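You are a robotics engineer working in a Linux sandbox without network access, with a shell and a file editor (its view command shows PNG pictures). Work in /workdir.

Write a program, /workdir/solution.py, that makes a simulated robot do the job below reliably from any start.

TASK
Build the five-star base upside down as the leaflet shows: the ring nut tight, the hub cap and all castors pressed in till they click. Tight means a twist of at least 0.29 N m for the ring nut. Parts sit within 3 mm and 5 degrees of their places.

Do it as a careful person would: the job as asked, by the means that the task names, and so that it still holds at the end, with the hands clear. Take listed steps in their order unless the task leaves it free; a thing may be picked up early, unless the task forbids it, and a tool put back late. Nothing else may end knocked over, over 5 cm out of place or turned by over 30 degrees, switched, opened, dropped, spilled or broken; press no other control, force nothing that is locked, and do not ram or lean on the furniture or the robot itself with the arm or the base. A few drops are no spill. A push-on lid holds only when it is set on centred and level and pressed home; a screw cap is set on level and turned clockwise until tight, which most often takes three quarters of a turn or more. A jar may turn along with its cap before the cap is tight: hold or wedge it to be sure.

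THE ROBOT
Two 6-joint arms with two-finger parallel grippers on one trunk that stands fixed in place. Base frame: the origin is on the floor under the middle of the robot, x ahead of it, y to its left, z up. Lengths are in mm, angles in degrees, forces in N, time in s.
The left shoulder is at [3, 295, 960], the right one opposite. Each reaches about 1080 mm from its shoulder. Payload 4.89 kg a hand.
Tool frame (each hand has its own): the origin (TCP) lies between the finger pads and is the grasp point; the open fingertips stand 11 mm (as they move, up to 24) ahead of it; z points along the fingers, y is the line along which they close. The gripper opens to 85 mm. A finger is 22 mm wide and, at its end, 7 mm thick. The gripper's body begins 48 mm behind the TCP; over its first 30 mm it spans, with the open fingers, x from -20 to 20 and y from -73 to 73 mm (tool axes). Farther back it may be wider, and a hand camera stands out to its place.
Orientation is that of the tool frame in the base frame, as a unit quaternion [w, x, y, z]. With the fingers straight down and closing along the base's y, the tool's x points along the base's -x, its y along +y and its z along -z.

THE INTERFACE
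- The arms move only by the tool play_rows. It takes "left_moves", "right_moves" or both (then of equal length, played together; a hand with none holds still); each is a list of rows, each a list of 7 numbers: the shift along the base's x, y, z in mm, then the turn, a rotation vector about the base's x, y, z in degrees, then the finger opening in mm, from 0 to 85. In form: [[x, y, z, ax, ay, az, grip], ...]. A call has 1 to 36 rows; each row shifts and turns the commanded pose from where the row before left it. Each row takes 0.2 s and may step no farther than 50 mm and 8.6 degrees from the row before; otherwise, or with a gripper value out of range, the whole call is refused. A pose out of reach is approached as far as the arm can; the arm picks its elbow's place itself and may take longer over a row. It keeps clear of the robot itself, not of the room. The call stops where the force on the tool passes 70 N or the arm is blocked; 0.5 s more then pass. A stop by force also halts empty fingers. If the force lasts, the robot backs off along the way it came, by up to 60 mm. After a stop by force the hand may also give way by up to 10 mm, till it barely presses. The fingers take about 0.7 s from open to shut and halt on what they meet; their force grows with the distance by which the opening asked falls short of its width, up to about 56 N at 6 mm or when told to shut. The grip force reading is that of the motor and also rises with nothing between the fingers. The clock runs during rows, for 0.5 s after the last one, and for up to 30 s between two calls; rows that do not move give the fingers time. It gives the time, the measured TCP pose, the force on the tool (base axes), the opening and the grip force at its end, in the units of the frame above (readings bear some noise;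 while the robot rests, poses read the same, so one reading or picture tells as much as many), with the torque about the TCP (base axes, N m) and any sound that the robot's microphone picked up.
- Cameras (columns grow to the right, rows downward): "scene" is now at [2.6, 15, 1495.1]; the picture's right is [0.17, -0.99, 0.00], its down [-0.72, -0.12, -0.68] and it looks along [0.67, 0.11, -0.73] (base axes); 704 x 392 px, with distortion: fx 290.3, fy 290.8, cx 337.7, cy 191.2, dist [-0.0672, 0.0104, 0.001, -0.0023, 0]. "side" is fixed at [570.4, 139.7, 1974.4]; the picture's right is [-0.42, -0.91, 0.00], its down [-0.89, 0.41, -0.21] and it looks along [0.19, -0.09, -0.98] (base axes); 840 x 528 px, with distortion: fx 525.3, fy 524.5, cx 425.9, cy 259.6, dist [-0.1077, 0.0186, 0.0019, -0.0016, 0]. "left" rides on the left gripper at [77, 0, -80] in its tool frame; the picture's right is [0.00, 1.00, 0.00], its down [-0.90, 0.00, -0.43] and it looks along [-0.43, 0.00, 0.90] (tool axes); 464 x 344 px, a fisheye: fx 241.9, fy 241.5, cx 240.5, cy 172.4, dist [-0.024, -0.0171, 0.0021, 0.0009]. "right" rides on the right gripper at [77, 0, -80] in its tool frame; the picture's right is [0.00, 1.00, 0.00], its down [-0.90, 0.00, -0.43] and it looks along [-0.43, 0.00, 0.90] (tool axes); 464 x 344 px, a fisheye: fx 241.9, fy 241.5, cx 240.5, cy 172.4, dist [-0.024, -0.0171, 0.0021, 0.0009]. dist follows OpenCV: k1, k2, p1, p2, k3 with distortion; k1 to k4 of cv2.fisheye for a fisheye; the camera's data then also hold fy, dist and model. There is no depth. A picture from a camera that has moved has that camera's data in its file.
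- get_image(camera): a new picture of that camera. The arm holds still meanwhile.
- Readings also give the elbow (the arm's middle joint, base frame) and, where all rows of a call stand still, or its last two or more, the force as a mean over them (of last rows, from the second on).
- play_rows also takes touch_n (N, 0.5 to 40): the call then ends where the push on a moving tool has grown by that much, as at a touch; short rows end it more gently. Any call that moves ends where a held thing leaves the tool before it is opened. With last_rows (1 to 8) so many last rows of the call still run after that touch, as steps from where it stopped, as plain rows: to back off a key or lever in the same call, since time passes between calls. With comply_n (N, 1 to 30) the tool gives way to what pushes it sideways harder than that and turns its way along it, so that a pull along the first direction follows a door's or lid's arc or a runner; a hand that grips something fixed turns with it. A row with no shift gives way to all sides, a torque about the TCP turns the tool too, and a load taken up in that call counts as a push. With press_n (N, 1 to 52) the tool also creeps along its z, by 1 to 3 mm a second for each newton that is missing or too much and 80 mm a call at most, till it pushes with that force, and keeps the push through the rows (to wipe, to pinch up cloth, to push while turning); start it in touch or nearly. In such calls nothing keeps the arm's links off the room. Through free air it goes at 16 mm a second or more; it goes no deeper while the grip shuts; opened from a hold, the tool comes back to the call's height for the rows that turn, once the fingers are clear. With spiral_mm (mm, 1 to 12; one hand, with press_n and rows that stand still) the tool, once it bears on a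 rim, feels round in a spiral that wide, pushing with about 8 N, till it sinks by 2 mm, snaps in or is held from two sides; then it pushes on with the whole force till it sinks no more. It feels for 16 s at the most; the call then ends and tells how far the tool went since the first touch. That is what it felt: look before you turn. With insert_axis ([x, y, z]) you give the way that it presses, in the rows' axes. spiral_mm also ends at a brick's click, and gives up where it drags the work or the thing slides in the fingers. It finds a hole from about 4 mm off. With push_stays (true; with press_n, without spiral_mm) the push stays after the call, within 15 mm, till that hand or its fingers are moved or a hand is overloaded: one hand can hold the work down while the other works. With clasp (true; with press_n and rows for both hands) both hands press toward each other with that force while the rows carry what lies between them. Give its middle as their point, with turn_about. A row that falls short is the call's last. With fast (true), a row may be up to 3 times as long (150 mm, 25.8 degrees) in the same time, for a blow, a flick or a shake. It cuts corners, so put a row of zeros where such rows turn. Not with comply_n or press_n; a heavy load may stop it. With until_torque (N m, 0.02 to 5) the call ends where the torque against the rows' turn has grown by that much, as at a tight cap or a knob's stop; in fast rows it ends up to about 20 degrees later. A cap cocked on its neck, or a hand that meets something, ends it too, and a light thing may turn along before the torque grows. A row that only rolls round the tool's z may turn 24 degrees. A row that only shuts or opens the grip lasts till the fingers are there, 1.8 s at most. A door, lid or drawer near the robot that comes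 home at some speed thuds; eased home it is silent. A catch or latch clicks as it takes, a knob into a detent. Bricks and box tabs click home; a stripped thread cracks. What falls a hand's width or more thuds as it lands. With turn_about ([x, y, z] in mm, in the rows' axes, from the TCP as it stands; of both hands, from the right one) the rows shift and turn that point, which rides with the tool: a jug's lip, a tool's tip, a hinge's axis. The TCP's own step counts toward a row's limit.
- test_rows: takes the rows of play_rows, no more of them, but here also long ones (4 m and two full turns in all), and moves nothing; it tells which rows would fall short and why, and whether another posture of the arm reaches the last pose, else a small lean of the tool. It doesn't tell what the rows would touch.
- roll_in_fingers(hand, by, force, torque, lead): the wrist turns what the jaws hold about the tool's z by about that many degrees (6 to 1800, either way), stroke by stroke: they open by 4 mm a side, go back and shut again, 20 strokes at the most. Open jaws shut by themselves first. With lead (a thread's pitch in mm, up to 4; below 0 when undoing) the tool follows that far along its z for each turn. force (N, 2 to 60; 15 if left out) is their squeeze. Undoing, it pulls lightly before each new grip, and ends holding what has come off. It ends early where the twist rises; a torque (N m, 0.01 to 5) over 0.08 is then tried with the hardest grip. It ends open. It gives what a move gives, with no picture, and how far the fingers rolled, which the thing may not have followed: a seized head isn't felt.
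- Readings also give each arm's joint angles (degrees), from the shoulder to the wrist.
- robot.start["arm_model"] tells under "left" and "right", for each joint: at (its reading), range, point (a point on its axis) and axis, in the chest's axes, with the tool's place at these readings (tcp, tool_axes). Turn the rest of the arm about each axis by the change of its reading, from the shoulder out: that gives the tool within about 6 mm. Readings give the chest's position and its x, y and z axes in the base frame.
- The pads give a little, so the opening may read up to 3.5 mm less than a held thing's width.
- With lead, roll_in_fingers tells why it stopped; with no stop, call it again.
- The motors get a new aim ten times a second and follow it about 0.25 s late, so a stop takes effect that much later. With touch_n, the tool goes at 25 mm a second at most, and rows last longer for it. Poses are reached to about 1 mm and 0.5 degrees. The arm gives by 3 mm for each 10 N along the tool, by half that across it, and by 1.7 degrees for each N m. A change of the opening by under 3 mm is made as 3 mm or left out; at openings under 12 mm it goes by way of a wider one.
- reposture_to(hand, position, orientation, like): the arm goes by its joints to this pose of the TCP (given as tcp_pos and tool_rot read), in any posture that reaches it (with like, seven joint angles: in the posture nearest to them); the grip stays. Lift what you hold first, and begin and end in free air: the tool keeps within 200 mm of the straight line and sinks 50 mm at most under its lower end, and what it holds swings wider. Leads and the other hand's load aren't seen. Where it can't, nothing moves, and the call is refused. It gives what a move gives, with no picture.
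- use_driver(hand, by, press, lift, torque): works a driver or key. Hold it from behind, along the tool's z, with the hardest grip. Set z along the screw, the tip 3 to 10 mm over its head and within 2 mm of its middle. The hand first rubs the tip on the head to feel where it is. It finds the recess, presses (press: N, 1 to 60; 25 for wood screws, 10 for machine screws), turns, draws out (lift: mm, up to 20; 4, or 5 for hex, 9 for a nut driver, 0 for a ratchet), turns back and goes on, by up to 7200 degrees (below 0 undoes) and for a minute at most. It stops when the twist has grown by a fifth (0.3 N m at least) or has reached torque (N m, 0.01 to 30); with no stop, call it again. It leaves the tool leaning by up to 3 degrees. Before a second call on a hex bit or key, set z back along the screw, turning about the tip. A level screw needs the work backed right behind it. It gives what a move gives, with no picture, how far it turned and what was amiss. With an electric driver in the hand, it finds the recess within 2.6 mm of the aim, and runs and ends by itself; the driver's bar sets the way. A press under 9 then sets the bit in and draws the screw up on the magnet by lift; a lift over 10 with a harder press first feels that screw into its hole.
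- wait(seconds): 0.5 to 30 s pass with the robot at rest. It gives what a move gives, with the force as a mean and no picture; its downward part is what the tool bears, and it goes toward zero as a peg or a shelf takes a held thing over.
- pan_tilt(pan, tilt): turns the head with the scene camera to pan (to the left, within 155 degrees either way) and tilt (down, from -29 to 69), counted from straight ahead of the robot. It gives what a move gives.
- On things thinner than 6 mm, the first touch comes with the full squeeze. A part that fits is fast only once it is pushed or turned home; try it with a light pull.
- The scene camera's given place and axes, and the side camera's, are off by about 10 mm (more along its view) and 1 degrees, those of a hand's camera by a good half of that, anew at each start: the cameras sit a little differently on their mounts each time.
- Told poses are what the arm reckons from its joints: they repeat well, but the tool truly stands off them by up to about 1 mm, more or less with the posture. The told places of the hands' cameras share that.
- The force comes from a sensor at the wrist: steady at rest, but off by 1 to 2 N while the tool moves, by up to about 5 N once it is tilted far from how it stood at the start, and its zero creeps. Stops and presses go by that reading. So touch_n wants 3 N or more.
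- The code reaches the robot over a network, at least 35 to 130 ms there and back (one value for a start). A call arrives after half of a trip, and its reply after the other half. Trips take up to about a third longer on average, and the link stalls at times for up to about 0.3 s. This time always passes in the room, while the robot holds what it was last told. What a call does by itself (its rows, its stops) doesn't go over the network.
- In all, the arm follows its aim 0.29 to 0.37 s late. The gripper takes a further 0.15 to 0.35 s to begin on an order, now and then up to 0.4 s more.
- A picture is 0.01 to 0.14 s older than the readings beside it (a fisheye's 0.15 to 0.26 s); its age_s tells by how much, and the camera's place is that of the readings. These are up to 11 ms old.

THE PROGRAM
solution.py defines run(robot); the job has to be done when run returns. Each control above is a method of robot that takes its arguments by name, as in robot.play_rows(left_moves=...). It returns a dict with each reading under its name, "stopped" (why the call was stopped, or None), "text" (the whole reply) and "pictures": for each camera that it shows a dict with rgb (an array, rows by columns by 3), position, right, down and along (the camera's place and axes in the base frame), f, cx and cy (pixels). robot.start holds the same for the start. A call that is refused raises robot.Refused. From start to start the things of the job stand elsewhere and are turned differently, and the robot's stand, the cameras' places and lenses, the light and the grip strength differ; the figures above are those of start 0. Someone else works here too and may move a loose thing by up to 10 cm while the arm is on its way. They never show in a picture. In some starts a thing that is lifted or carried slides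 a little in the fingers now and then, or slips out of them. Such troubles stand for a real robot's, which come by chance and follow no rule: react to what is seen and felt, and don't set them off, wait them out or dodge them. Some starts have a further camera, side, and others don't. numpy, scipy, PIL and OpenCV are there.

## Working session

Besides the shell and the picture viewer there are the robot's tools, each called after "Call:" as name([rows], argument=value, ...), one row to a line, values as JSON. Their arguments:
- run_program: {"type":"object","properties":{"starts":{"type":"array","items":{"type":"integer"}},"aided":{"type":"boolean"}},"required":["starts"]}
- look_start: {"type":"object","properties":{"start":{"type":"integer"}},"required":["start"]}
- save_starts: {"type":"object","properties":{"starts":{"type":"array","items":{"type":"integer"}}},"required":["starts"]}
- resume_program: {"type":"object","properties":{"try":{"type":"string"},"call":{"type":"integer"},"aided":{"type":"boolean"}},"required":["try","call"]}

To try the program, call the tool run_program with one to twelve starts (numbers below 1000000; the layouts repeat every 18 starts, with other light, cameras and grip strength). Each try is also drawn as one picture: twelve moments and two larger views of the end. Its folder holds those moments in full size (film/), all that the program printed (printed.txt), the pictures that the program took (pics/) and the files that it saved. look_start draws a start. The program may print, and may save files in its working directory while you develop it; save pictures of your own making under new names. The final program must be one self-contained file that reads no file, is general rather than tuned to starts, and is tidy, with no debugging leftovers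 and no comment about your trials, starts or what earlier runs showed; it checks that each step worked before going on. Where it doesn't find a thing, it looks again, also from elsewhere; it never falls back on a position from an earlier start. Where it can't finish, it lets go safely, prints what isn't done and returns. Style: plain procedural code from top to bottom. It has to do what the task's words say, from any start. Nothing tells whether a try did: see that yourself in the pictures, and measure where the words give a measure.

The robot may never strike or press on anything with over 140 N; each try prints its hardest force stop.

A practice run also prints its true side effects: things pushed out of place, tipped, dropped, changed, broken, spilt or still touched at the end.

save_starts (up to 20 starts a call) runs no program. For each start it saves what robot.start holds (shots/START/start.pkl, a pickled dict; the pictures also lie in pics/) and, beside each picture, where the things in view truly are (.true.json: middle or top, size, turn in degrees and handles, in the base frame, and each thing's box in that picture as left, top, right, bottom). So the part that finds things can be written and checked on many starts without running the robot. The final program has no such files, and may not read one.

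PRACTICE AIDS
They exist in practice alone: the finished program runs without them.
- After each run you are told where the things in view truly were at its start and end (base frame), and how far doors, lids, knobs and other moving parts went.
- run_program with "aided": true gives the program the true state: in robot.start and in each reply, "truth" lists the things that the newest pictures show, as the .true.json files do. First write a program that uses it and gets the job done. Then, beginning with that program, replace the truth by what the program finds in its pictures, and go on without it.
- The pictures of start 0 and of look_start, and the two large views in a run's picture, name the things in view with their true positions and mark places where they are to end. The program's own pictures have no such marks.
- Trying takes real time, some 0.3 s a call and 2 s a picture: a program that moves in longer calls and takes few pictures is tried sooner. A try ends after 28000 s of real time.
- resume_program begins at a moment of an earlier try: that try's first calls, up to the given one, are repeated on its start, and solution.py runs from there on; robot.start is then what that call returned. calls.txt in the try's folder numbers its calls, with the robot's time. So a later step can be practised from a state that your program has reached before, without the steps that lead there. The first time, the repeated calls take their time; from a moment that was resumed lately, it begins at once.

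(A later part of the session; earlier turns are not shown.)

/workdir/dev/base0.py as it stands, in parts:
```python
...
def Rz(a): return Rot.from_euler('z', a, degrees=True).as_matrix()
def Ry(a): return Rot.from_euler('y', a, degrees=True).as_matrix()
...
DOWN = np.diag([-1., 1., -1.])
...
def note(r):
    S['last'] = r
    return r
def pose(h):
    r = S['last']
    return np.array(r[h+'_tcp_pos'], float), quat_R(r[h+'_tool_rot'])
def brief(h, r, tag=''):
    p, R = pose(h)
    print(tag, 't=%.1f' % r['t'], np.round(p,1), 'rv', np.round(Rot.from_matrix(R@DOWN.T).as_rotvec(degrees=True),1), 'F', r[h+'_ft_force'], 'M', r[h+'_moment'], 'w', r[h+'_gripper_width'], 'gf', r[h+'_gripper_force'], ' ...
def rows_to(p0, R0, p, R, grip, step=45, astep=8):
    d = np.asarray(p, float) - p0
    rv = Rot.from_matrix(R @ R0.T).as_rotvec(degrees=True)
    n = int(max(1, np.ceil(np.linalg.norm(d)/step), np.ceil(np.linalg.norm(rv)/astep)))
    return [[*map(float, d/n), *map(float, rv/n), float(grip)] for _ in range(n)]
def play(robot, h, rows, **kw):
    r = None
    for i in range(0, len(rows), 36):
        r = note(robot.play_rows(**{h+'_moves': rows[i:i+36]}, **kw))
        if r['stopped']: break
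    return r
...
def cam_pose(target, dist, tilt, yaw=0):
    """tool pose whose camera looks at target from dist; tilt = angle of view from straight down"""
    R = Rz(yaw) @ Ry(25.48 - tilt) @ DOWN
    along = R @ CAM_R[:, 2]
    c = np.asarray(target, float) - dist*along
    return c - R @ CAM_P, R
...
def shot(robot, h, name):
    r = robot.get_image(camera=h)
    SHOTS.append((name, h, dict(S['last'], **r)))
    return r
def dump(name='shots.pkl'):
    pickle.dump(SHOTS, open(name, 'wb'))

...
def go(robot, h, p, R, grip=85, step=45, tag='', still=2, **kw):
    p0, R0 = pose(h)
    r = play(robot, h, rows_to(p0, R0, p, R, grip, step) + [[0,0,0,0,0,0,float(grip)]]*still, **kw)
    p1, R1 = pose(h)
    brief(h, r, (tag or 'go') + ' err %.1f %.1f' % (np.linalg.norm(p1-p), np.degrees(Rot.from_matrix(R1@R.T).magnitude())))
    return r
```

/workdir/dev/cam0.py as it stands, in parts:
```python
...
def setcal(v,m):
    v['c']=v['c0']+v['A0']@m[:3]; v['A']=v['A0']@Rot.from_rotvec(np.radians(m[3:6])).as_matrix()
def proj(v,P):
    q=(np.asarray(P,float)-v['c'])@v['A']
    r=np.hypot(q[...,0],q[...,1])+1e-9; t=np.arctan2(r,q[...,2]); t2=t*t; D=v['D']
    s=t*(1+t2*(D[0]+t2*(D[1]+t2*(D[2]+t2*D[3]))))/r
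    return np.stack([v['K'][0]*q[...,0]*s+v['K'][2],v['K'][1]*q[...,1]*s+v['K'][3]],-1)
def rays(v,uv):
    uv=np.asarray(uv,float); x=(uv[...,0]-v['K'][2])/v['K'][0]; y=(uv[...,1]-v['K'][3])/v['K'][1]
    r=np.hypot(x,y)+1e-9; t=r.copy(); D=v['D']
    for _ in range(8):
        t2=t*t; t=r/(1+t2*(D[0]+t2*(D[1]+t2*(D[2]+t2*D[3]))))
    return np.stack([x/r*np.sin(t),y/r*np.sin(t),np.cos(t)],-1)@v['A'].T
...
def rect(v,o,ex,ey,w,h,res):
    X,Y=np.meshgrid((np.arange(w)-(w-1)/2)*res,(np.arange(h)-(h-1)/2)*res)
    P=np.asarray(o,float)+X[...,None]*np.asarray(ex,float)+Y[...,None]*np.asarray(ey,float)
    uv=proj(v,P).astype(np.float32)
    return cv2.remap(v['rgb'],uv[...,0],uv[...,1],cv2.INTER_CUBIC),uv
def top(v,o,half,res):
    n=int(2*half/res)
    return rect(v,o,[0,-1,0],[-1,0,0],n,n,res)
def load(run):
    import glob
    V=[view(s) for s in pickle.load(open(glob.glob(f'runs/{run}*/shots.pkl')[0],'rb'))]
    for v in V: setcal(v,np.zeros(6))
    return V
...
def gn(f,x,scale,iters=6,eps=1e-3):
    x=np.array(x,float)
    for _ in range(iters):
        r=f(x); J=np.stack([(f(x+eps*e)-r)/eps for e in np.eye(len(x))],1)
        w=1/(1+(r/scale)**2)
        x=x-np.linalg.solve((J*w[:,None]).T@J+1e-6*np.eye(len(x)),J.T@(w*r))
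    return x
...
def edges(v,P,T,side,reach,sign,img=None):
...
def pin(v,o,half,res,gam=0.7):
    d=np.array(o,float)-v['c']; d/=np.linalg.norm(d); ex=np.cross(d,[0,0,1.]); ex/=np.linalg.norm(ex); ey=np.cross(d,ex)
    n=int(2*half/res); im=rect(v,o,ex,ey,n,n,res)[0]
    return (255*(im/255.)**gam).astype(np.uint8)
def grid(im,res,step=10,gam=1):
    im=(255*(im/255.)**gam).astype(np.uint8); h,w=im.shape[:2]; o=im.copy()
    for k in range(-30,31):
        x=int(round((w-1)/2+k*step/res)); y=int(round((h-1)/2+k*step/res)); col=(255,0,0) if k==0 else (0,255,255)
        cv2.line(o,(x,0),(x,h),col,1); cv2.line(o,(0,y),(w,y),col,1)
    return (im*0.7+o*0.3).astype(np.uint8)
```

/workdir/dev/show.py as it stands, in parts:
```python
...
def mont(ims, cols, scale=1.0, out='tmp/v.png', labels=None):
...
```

View /workdir/tmp/v.png

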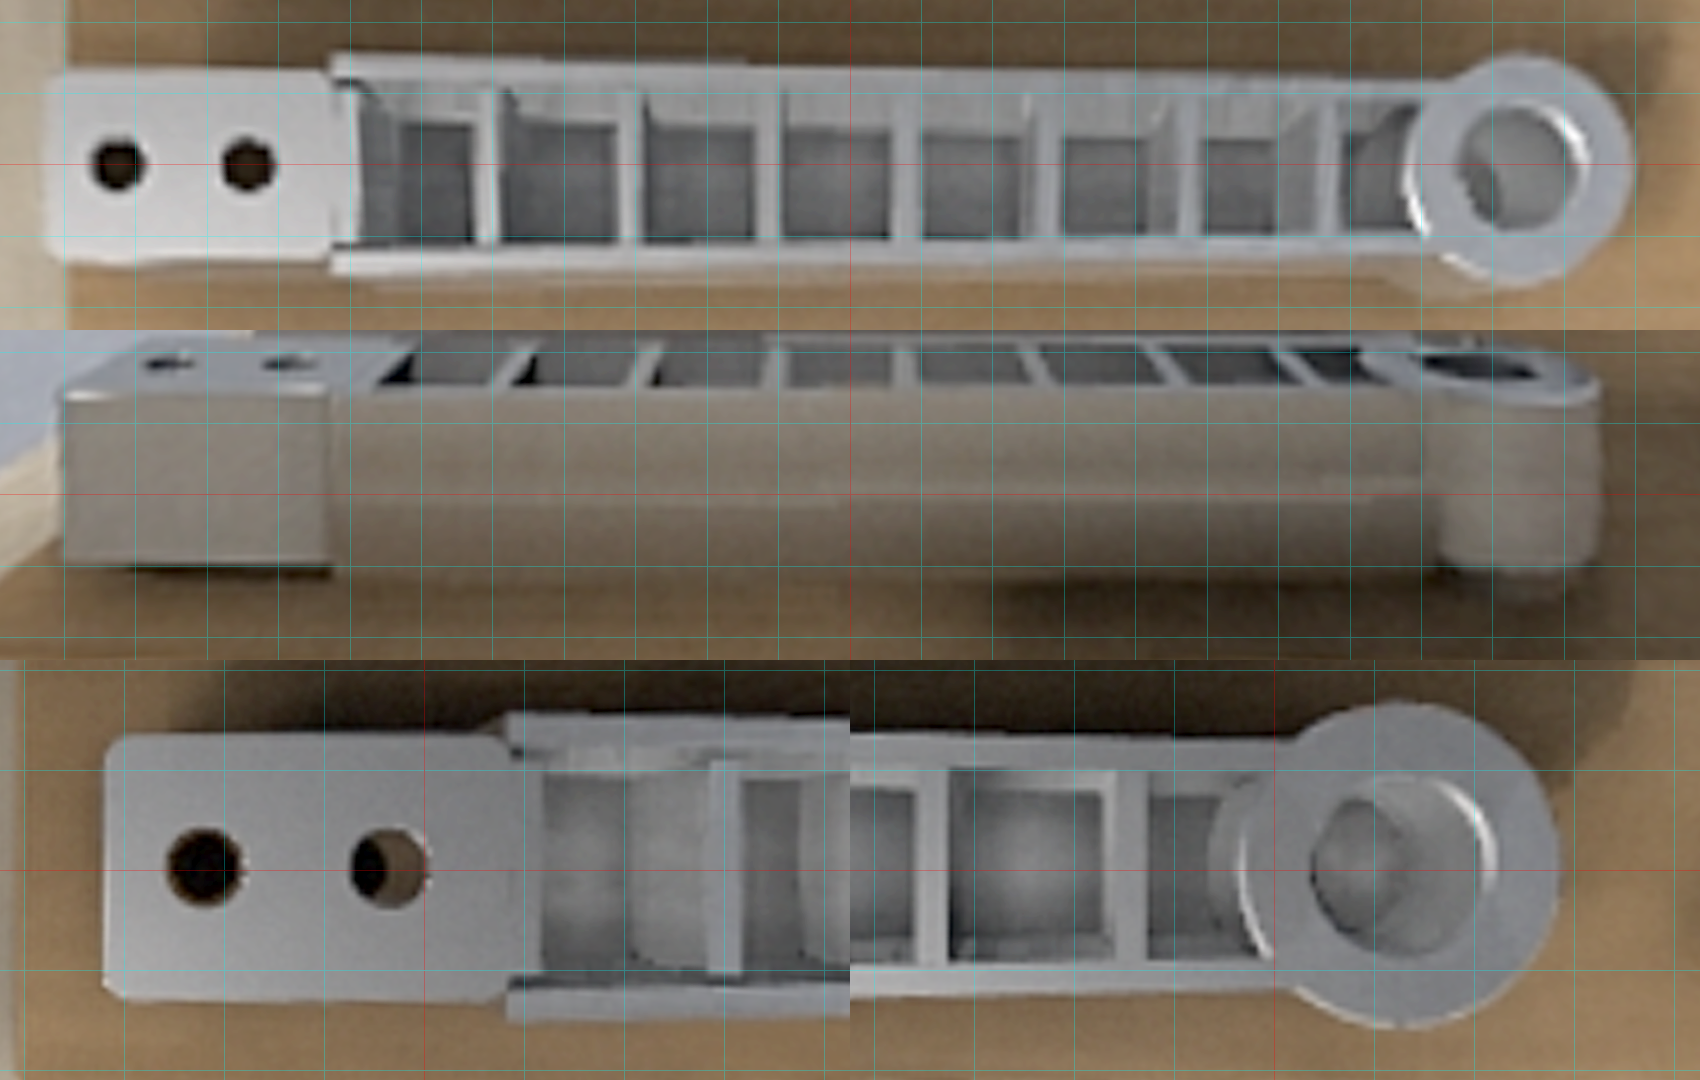

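```bash
cd /workdir; cat >> dev/cam0.py <<'E'
def okmask(uv):
    u,w=uv[...,0],uv[...,1]
    return (u>6)&(u<458)&(w>6)&(w<338)&(np.hypot(u-240,w-172)<235)&~((w>205)&((u<175)|(u>310)))
def fitcircle(W,c,r,sg,mask=None,rcs=(5,4,3,2,2),minz=0.5,chan=None):
    x=np.r_[c,r].astype(float)
    for rc in rcs:
        obs=[]
        for v in W:
            a,n,ok=edges(v,x[:3]+x[3]*U,TT,U,rc,sg,None if chan is None else cv2.GaussianBlur(v['rgb'].astype(np.float32)@np.float32(chan),(0,0),.6)); d=v['c']-x[:3]
            obs.append((a,n,ok&okmask(a)&(d[2]>minz*np.linalg.norm(d))&(True if mask is None else mask)))
        res=lambda x: np.concatenate([((proj(v,x[:3]+x[3]*U)-a)*n).sum(1)[ok] for v,(a,n,ok) in zip(W,obs)])
        x=gn(res,x,rc/4,3)
    r=res(x); return x.round(2),np.median(abs(r)).round(2),len(r)
E
cat > tmp/c6.py <<'E'
import sys; sys.path.insert(0,'dev')
from cam0 import *
V=load('005')
cal=pickle.load(open('tmp/cal005.pkl','rb'))
for v in V: setcal(v,cal[v['hand']])
g=lambda *n:[v for v in V if v['name'] in n]
print('hole1',fitcircle(g('L3','L5'),[638,411.5,775],3.8,1))
print('hole2',fitcircle(g('L3','L5'),[656,411.5,775],3.8,1))
print('sock',fitcircle(g('L4','L5'),[832,411.5,779.5],16,-1,mask=U[:,0]>-.5,chan=[-.5,0,1.3]))
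print('sockin',fitcircle(g('L4','L5'),[832,411.5,779.5],9,1))
print('plate',fitcircle(g('L0'),[950,617,753],60,1,mask=U[:,0]>-0.2))
print('collar in',fitcircle(g('L0'),[950,617,767],19,0))
print('nut in',fitcircle(g('L1'),[945,328,758],18,0,rcs=(12,8,5,3,2,2)))
ims=[pin(g('L2')[k],[925,452,760],40,0.16) for k in (0,2)]+[pin(g('R3')[2],[608,-295,755],25,0.1)]
ims+=[pin(g('R1')[k],[887,-443,772],55,0.22) for k in (0,1,2,3)]+[pin(g('R2')[k],[776,-201,792],55,0.22) for k in (0,1,2,3,4)]
mont(ims,4)
E
time python3 tmp/c6.py
```

```text
hole1 (array([637.18, 411.55, 779.29,   3.9 ]), np.float64(0.46), 360)
hole2 (array([655.45, 411.39, 779.66,   3.86]), np.float64(0.48), 360)
sock (array([832.58, 411.62, 778.43,  16.4 ]), np.float64(0.34), 192)
sockin (array([832.43, 411.09, 779.16,   8.64]), np.float64(0.36), 258)
plate (array([949.17, 618.05, 752.91,  60.49]), np.float64(0.19), 123)
collar in (array([948.79, 617.54, 767.25,  17.91]), np.float64(0.25), 183)
nut in (array([946.19, 330.85, 757.82,  18.18]), np.float64(0.24), 205)
real	0m2.485s
user	0m2.324s
sys	0m0.143s
```

View /workdir/tmp/v.png

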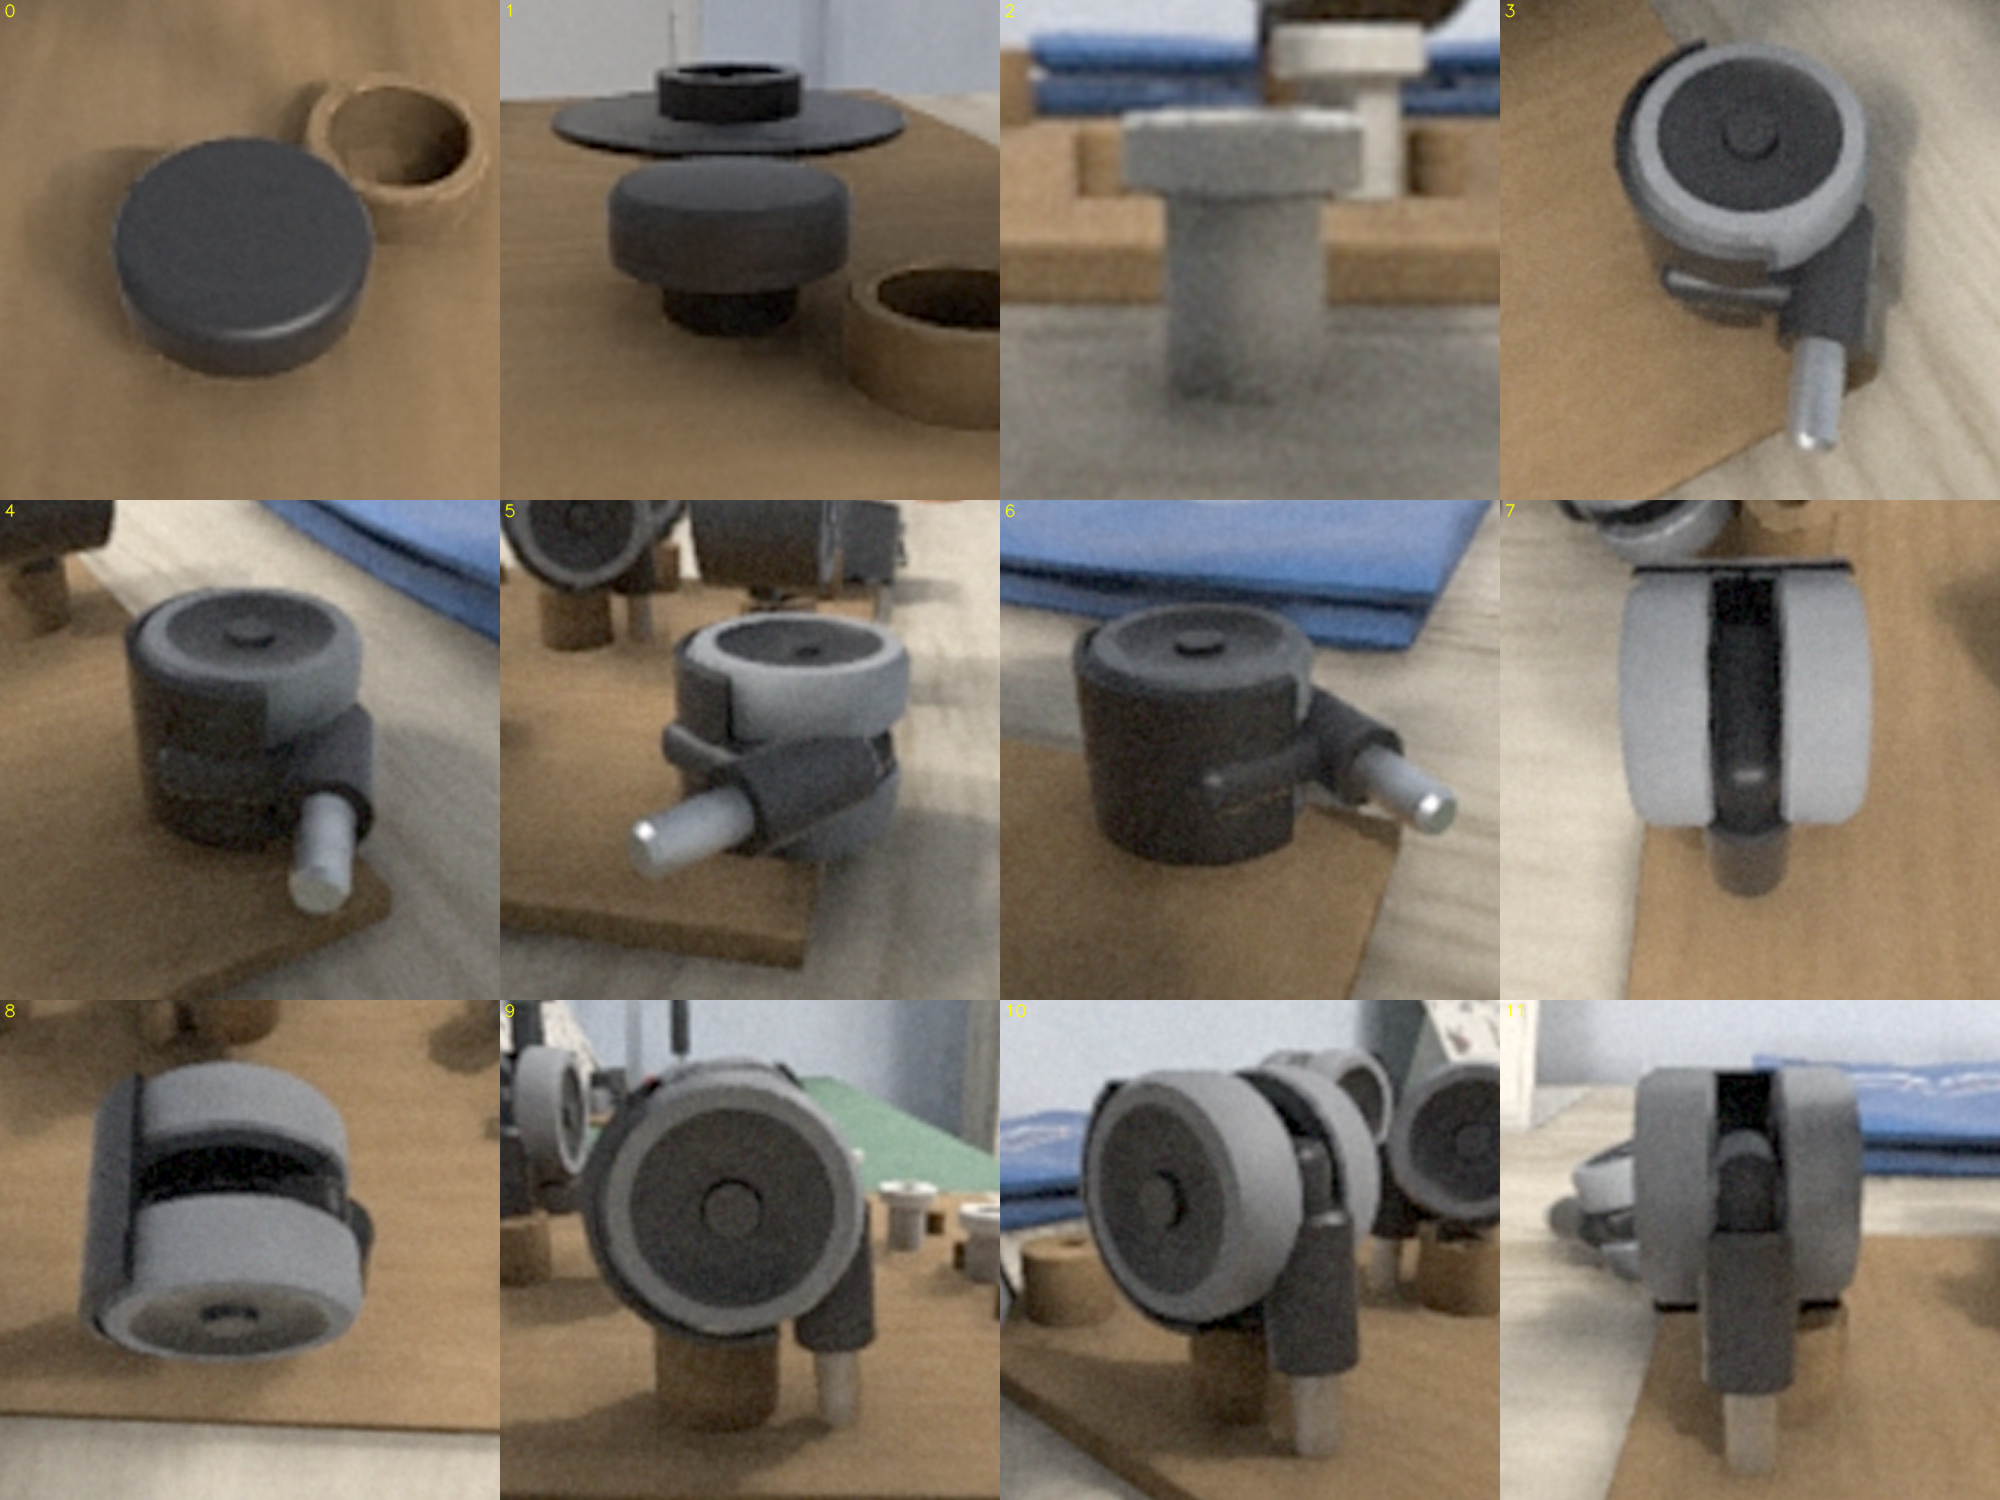

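```bash
cd /workdir; cat > tmp/c7.py <<'E'
import sys; sys.path.insert(0,'dev')
from cam0 import *
V=load('005')
cal=pickle.load(open('tmp/cal005.pkl','rb'))
for v in V: setcal(v,cal[v['hand']])
g=lambda *n:[v for v in V if v['name'] in n]
def tri(obs):
    A=np.zeros((3,3));b=np.zeros(3)
    for v,uv in obs:
        d=rays(v,uv); M=np.eye(3)-np.outer(d,d); A+=M;b+=M@v['c']
    return np.linalg.solve(A,b)
w=fitcircle(g('R1','R0'),[899,-434,791],19,1,rcs=(9,6,4,3,2,2),minz=.45); print('wheel in',w)
c=w[0][:3]
a=np.radians(143+90); 
ims=[]
for k in (0,):
    v=g('R1')[k]
    # stem direction
    for ang in (233,):
        e=np.array([np.cos(np.radians(ang)),np.sin(np.radians(ang)),0]); f=np.cross(e,Z)
        for z in (c[2],770.5): ims.append(grid(rect(v,[c[0],c[1],z]+15*e,e,f,660,500,0.15)[0],0.15,gam=.6))
v=g('R2')[2]
ims.append(grid(rect(v,[776,-201,792],[-1,0,0],[0,0,-1],660,700,0.15)[0],0.15,gam=.6))
cp=fitcircle(g('L2')[:2]+g('L1'),[927,452,771],18,1,rcs=(6,4,3,2),minz=.3); print('cap',cp)
v=g('L2')[2]; o=np.array([*cp[0][:2],759]); d=o-v['c']; d[2]=0; d/=np.linalg.norm(d)
ims.append(grid(rect(v,o,np.cross(d,Z),-Z,660,500,0.1)[0],0.1,gam=.6))
v=g('R3')[2]; o=np.array([608.3,-294.5,751]); d=o-v['c']; d[2]=0; d/=np.linalg.norm(d)
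ims.append(grid(rect(v,o,np.cross(d,Z),-Z,660,500,0.1)[0],0.1,gam=.6))
ims.append(grid(rect(g('hub')[11],[851.7,80.9,762.5],[0,-1,0],[-1,0,0],660,660,0.19)[0],0.19,gam=.6))
mont(ims,3)
# pins
W=g('hub'); 
for z in (760,761,762,763,764):
  out=[]
  for k in range(5):
    for r0 in (34,52):
        a=np.radians(-66+72*k)
        out.append(None)
S=[]
for z in np.arange(759,766,1.):
    im=np.median([top(v,[851.66,80.87,z],65,0.25)[0].mean(2) for v in W[:9]+W[11:]],0); S.append(cv2.GaussianBlur(im,(0,0),5))
    n=im.shape[0]; b=S[-1]; pk=(b==cv2.dilate(b,np.ones((31,31))))&(b>60)
    ys,xs=np.nonzero(pk); P=np.c_[-(ys-(n-1)/2),-(xs-(n-1)/2)]*.25; r=np.hypot(*P.T); m=(r>30)&(r<57)
    print(z,b[ys,xs][m].mean().round(1),r[m].round(1),(np.degrees(np.arctan2(P[m,1],P[m,0]))%72).round(1))
E
time python3 tmp/c7.py
```

```text
wheel in (array([ 894.73, -428.71,  793.8 ,   18.75]), np.float64(0.21), 225)
cap (array([923.95, 454.44, 770.08,  18.82]), np.float64(0.68), 89)
759.0 116.0 [54.8 35.7 53.9 35.2 53.  34.7 35.2 35.2 54.  53.9] [10.4  9.9 11.6 12.5 11.6 10.7 11.9 12.8 11.6 12.3]
760.0 117.3 [54.  35.4 53.7 35.3 52.7 34.6 35.2 35.5 54.  53.9] [10.5 10.  11.1 11.9 11.9 11.2 11.9 13.  11.3 12.3]
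761.0 116.6 [53.5 34.9 53.5 35.  52.7 34.6 35.2 35.3 53.9 54.1] [10.6 10.1 10.9 11.8 12.1 11.6 11.3 12.4 10.9 12.5]
762.0 114.7 [53.9 34.7 53.3 34.7 53.1 34.6 35.  35.3 53.9 54.3] [11.1 10.2 10.4 11.1 12.2 12.  11.  12.4 10.5 12. ]
763.0 109.7 [53.7 34.2 34.5 34.5 34.8 35.3 53.9 54.3] [11.7 10.7 10.3 12.8 10.7 12.4 10.5 11.4]
764.0 104.6 [53.2 34.  34.5 34.2 34.8 35.3 53.8 54.3] [11.8 11.2  9.4 13.6 10.2 12.4 10.3 11.4]
765.0 98.2 [52.5 33.7 34.4 34.2 34.8 35.6 53.6 54.2] [12.  10.9  9.  14.4 10.2 12.6  9.8 11. ]
real	0m3.063s
user	0m3.045s
sys	0m0.213s
```

View /workdir/tmp/v.png

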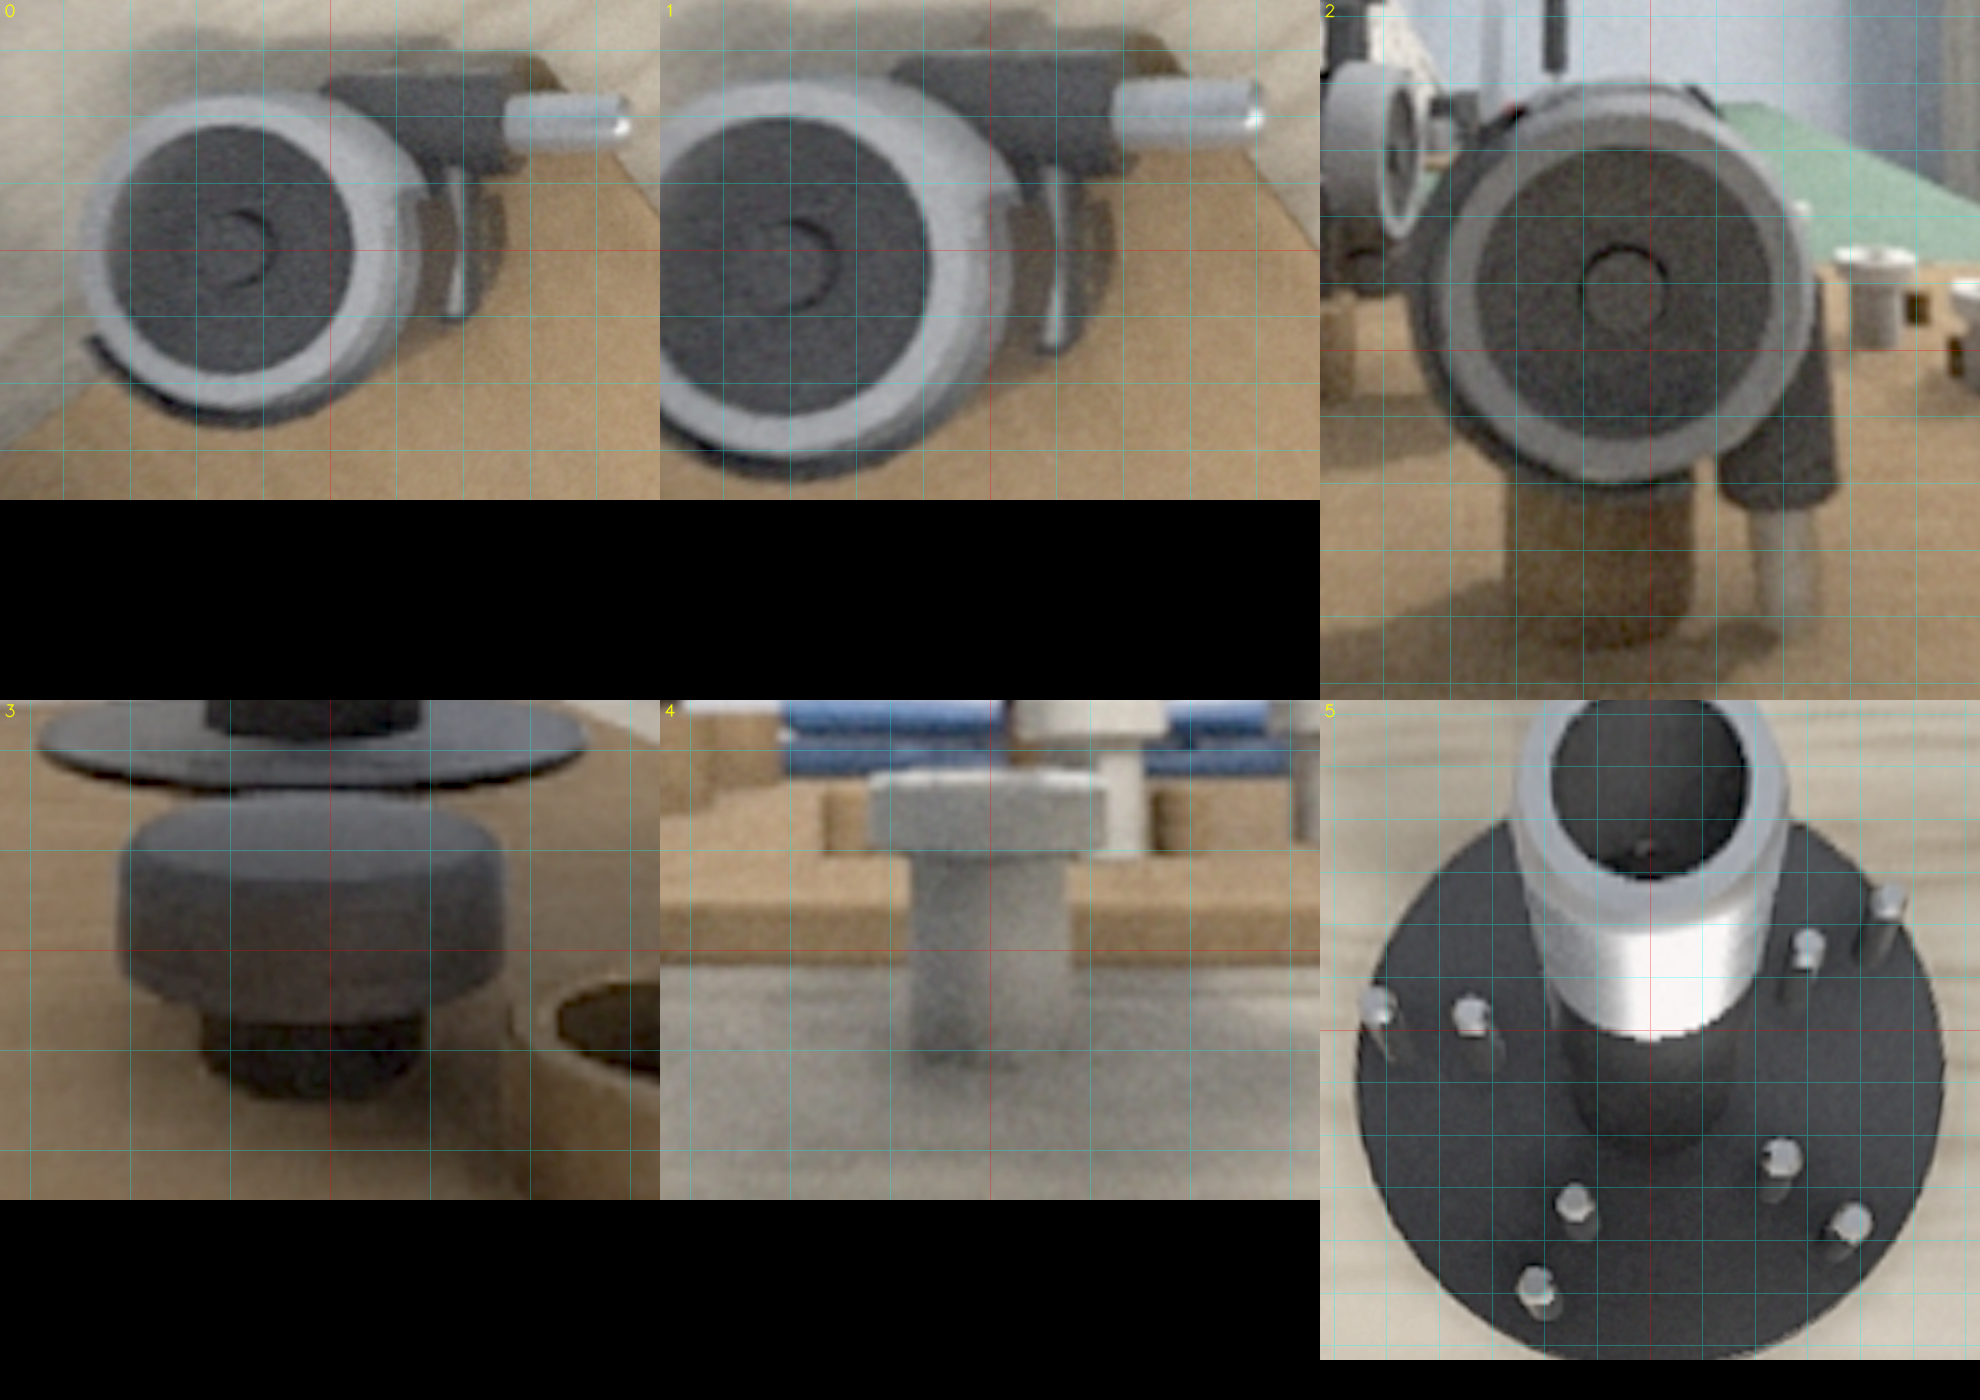

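```bash
cd /workdir; cat >> dev/base0.py <<'E'
def tip(w): return 11 + np.sqrt(57.15**2 - (w/2-5.1)**2) - 43.2
def extra(r):
    keep=[l for l in r['text'].split('\n') if not l.startswith(('left_','right_','chest','head','t:'))]
    if keep: print('     TEXT', ' | '.join(keep)[:500], flush=True)
def grip(robot,h,w,n=1,tag='grip'):
    r=play(robot,h,[[0,0,0,0,0,0,w]]*n); brief(h,r,tag); extra(r); return r
def rel(robot,h,d,w,step=45,still=0,tag='rel',**kw):
    n=int(max(1,np.ceil(np.linalg.norm(d)/step)))
    r=play(robot,h,[[*map(float,np.array(d)/n),0,0,0,w]]*n+[[0,0,0,0,0,0,w]]*still,**kw); brief(h,r,tag); extra(r); return r
def tool(yaw,tilt=0): return Rz(yaw)@Ry(-tilt)@DOWN
def via(robot,h,pts,w,still=2,tag='via'):
    p0,R0=pose(h); rows=[]
    for p,R in pts:
        rows+=rows_to(p0,R0,p,R,w); p0,R0=np.array(p,float),R
    r=play(robot,h,rows+[[0,0,0,0,0,0,w]]*still); brief(h,r,tag); extra(r); return r
def truth(r,*names):
    for t in r.get('truth',[]):
        if any(n in t['name'] for n in names): print('     TRUE',t['name'],t['centre'],t['yaw'],t['tilt'])
E
cat > dev/e3.py <<'E'
def run(robot):
    note(robot.start); h='left'; A=np.array
    via(robot,h,[([851.7,80.8,900],DOWN),([851.7,80.8,808],DOWN)],60)
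    grip(robot,h,0); rel(robot,h,[0,0,15],0,still=3,tag='hub lifted')
    via(robot,h,[([760,110,823],DOWN)],0,still=0)
    rel(robot,h,[0,0,-20],0,touch_n=4); grip(robot,h,60); p,_=pose(h); c=A([p[0],p[1],0])
    rel(robot,h,[-20,0,80],60,still=2); r=shot(robot,h,'hub'); truth(r,'hub')
    p,R=cam_pose([760,110,770],300,55,60); go(robot,'right',p+[0,-60,0],R)
    for k,(ang,dr,dt,dy) in enumerate([(83.5,0,0,0),(-60.5,1,0,0),(11.5,0,1,0),(-132.5,0,2,0),(155.5,0,0,2)]):
        y=411.3+62*k; gx=637.8+62
        p,R=pose(h)
        pts=[([p[0],p[1],880],R)]
        if k==4: pts.append(([730,300,880],tool(-60)))
        via(robot,h,pts+[([gx,y,880],DOWN),([gx,y,782],DOWN)],48,still=1)
        grip(robot,h,0); p0,_=pose(h)
        rel(robot,h,[0,0,70],0,still=3,tag='leg lifted')
        if k==0: shot(robot,h,'held')
        e=Rz(ang)@A([1.,0,0]); f=Rz(ang)@A([0,1.,0]); R=tool(ang+dy)
        q=c+e*(35+dr)+f*dt+Rz(ang+dy)@A([p0[0]-637.8,p0[1]-y,0])
        via(robot,h,[([gx,y,870],DOWN),([(gx+q[0])/2,(y+q[1])/2,870],tool(ang/2)),(q+[0,0,870],R),(q+[0,0,800],R)],0)
        if k==0: shot(robot,h,'hover'); shot(robot,'right','hover')
        r=rel(robot,h,[0,0,-26],0,step=3,touch_n=5,tag='leg %d down'%k)
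        if pose(h)[0][2]>781:
            r=play(robot,h,[[0,0,0,0,0,0,0]]*3,press_n=10,spiral_mm=4); brief(h,r,'spiral'); extra(r)
        grip(robot,h,48); rel(robot,h,[0,0,60],48,still=2)
        r=shot(robot,'right','after'); truth(r,'hub','leg')
    dump()
E
cat dev/base0.py dev/e3.py > solution.py
```

```text
(no output)
```

Call:
run_program(starts=[0], aided=true)

```text
start 0: the program ran to its end; ended at 152 s after 56 calls; force stops 0; side effects: none; picture: runs/006_start0/film.png
truly, at the start (base frame, mm): star base hub middle [852.0, 80.0, 777.0], turned -78.0 degrees; star base leg middle [739.0, 659.0, 764.0], turned 0.0 degrees; castor bush middle [663.0, -198.0, 762.0], turned 6.0 degrees; star base leg middle [739.0, 597.0, 764.0], turned 0.0 degrees; castor bush middle [690.0, -310.0, 762.0], turned -124.0 degrees; star base leg middle [739.0, 535.0, 764.0], turned 0.0 degrees; castor bush middle [608.0, -295.0, 753.0], turned 108.0 degrees; star base leg middle [739.0, 473.0, 764.0], turned 0.0 degrees; castor bush middle [730.0, -465.0, 762.0], turned 151.0 degrees; star base leg middle [739.0, 411.0, 764.0], turned 0.0 degrees; castor bush middle [713.0, -355.0, 762.0], turned -17.0 degrees; clamp plate middle [950.0, 617.0, 758.0], turned -90.0 degrees; soft tread castor middle [776.0, -201.0, 789.0], turned 4.0 degrees; soft tread castor middle [793.0, -313.0, 789.0], turned -146.0 degrees; soft tread castor middle [887.0, -443.0, 771.0], turned 143.0 degrees; soft tread castor middle [895.0, -152.0, 765.0], turned -50.0 degrees
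truly, at the end (base frame, mm): star base hub middle [759.0, 110.0, 777.0], turned -77.0 degrees; star base leg middle [635.0, 162.0, 755.0], turned 157.0 degrees; castor bush middle [663.0, -198.0, 762.0], turned 6.0 degrees; star base leg middle [670.0, 9.0, 755.0], turned -132.0 degrees; castor bush middle [690.0, -310.0, 762.0], turned -124.0 degrees; star base leg middle [890.0, 138.0, 755.0], turned 12.0 degrees; castor bush middle [608.0, -295.0, 753.0], turned 108.0 degrees; star base leg middle [826.0, -6.0, 755.0], turned -60.0 degrees; castor bush middle [730.0, -465.0, 762.0], turned 151.0 degrees; star base leg middle [772.0, 243.0, 755.0], turned 84.0 degrees; castor bush middle [713.0, -355.0, 762.0], turned -17.0 degrees; clamp plate middle [950.0, 617.0, 758.0], turned -90.0 degrees; soft tread castor middle [776.0, -201.0, 789.0], turned 4.0 degrees; soft tread castor middle [793.0, -313.0, 789.0], turned -146.0 degrees; soft tread castor middle [887.0, -443.0, 771.0], turned 143.0 degrees; soft tread castor middle [895.0, -152.0, 765.0], turned -50.0 degrees
[739.0, 659.0, 764.0] 0.0 0
     TRUE star base leg [670.0, 9.0, 755.0] -132.0 0
     TRUE star base leg [891.0, 137.0, 755.0] 12.0 0
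     TRUE star base leg [826.0, -7.0, 755.0] -61.0 0
     TRUE star base leg [776.0, 242.0, 755.0] 83.0 0
via t=119.0 [699.2 658.5 781.6] rv [ 0.  -0.2  0. ] F [-1.1, 1.1, -0.1] M [-0.17, -0.15, 0.03] w 48.1 gf 0.0 stop None
     TEXT left joints allow a turn about the tool's z of: [140.0, -200.0]
grip t=120.5 [699.1 658.6 781.6] rv [ 0.  -0.2  0. ] F [-1.8, 0.7, 0.2] M [-0.15, -0.21, 0.02] w 29.3 gf 55.9 stop None
     TEXT left joints allow a turn about the tool's z of: [140.0, -200.0]
leg lifted t=122.1 [699.3 658.5 851.7] rv [0. 0. 0.] F [-0.9, 0.0, -1.9] M [-0.01, -0.05, 0.03] w 29.3 gf 55.8 stop None
     TEXT left joints allow a turn about the tool's z of: [140.0, -200.0]
via t=127.8 [671.9 147.9 800.1] rv [  0.   -0.5 157.2] F [-1.1, 0.2, -1.5] M [-0.05, -0.21, 0.02] w 29.3 gf 56.0 stop None
     TEXT left joints allow a turn about the tool's z of: [340.0, 0.0]
leg 4 down t=129.9 [672.5 147.5 786.8] rv [ -0.5   0.  157.2] F [1.2, -0.8, -1.4] M [-0.07, -0.23, 0.0] w 29.3 gf 55.5 stop stopped in row 8 (left hand): the force on the tool changed by as much as was asked; the commanded pose now lies on the row's line, as far along as the tool got
     TEXT left joints allow a turn about the tool's z of: [340.0, 0.0] | stopped in row 8 (left hand): the force on the tool changed by as much as was asked; the commanded pose now lies on the row's line, as far along as the tool got
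spiral t=148.9 [671.8 147.4 772.3] rv [ -0.3  -0.2 157.4] F [-3.3, -0.2, 6.0] M [-0.23, -0.37, -0.02] w 29.3 gf 55.8 stop None
     TEXT left joints allow a turn about the tool's z of: [340.0, 0.0] | the left tool went since the first touch: [-0.3, 0.1, -0.4]
grip t=150.6 [671.9 147.5 772.2] rv [ -0.5   0.  157.4] F [-1.3, 0.7, 0.0] M [-0.12, -0.18, 0.02] w 48.1 gf 0.0 stop None
     TEXT left joints allow a turn about the tool's z of: [340.0, 0.0]
rel t=152.0 [670.9 148.7 829.1] rv [  0.5  -0.5 157.4] F [-0.8, 0.3, -0.4] M [-0.04, -0.12, 0.0] w 48.1 gf 0.1 stop None
     TEXT left joints allow a turn about the tool's z of: [340.0, 0.0]
     TRUE star base hub [759.0, 110.0, 777.0] -77.0 0
     TRUE star base leg [635.0, 162.0, 755.0] 157.0 0
     TRUE star base leg [670.0, 9.0, 755.0] -132.0 0
     TRUE star base leg [890.0, 138.0, 755.0] 12.0 0
     TRUE star base leg [826.0, -6.0, 755.0] -60.0 0
     TRUE star base leg [772.0, 243.0, 755.0] 84.0 0
```

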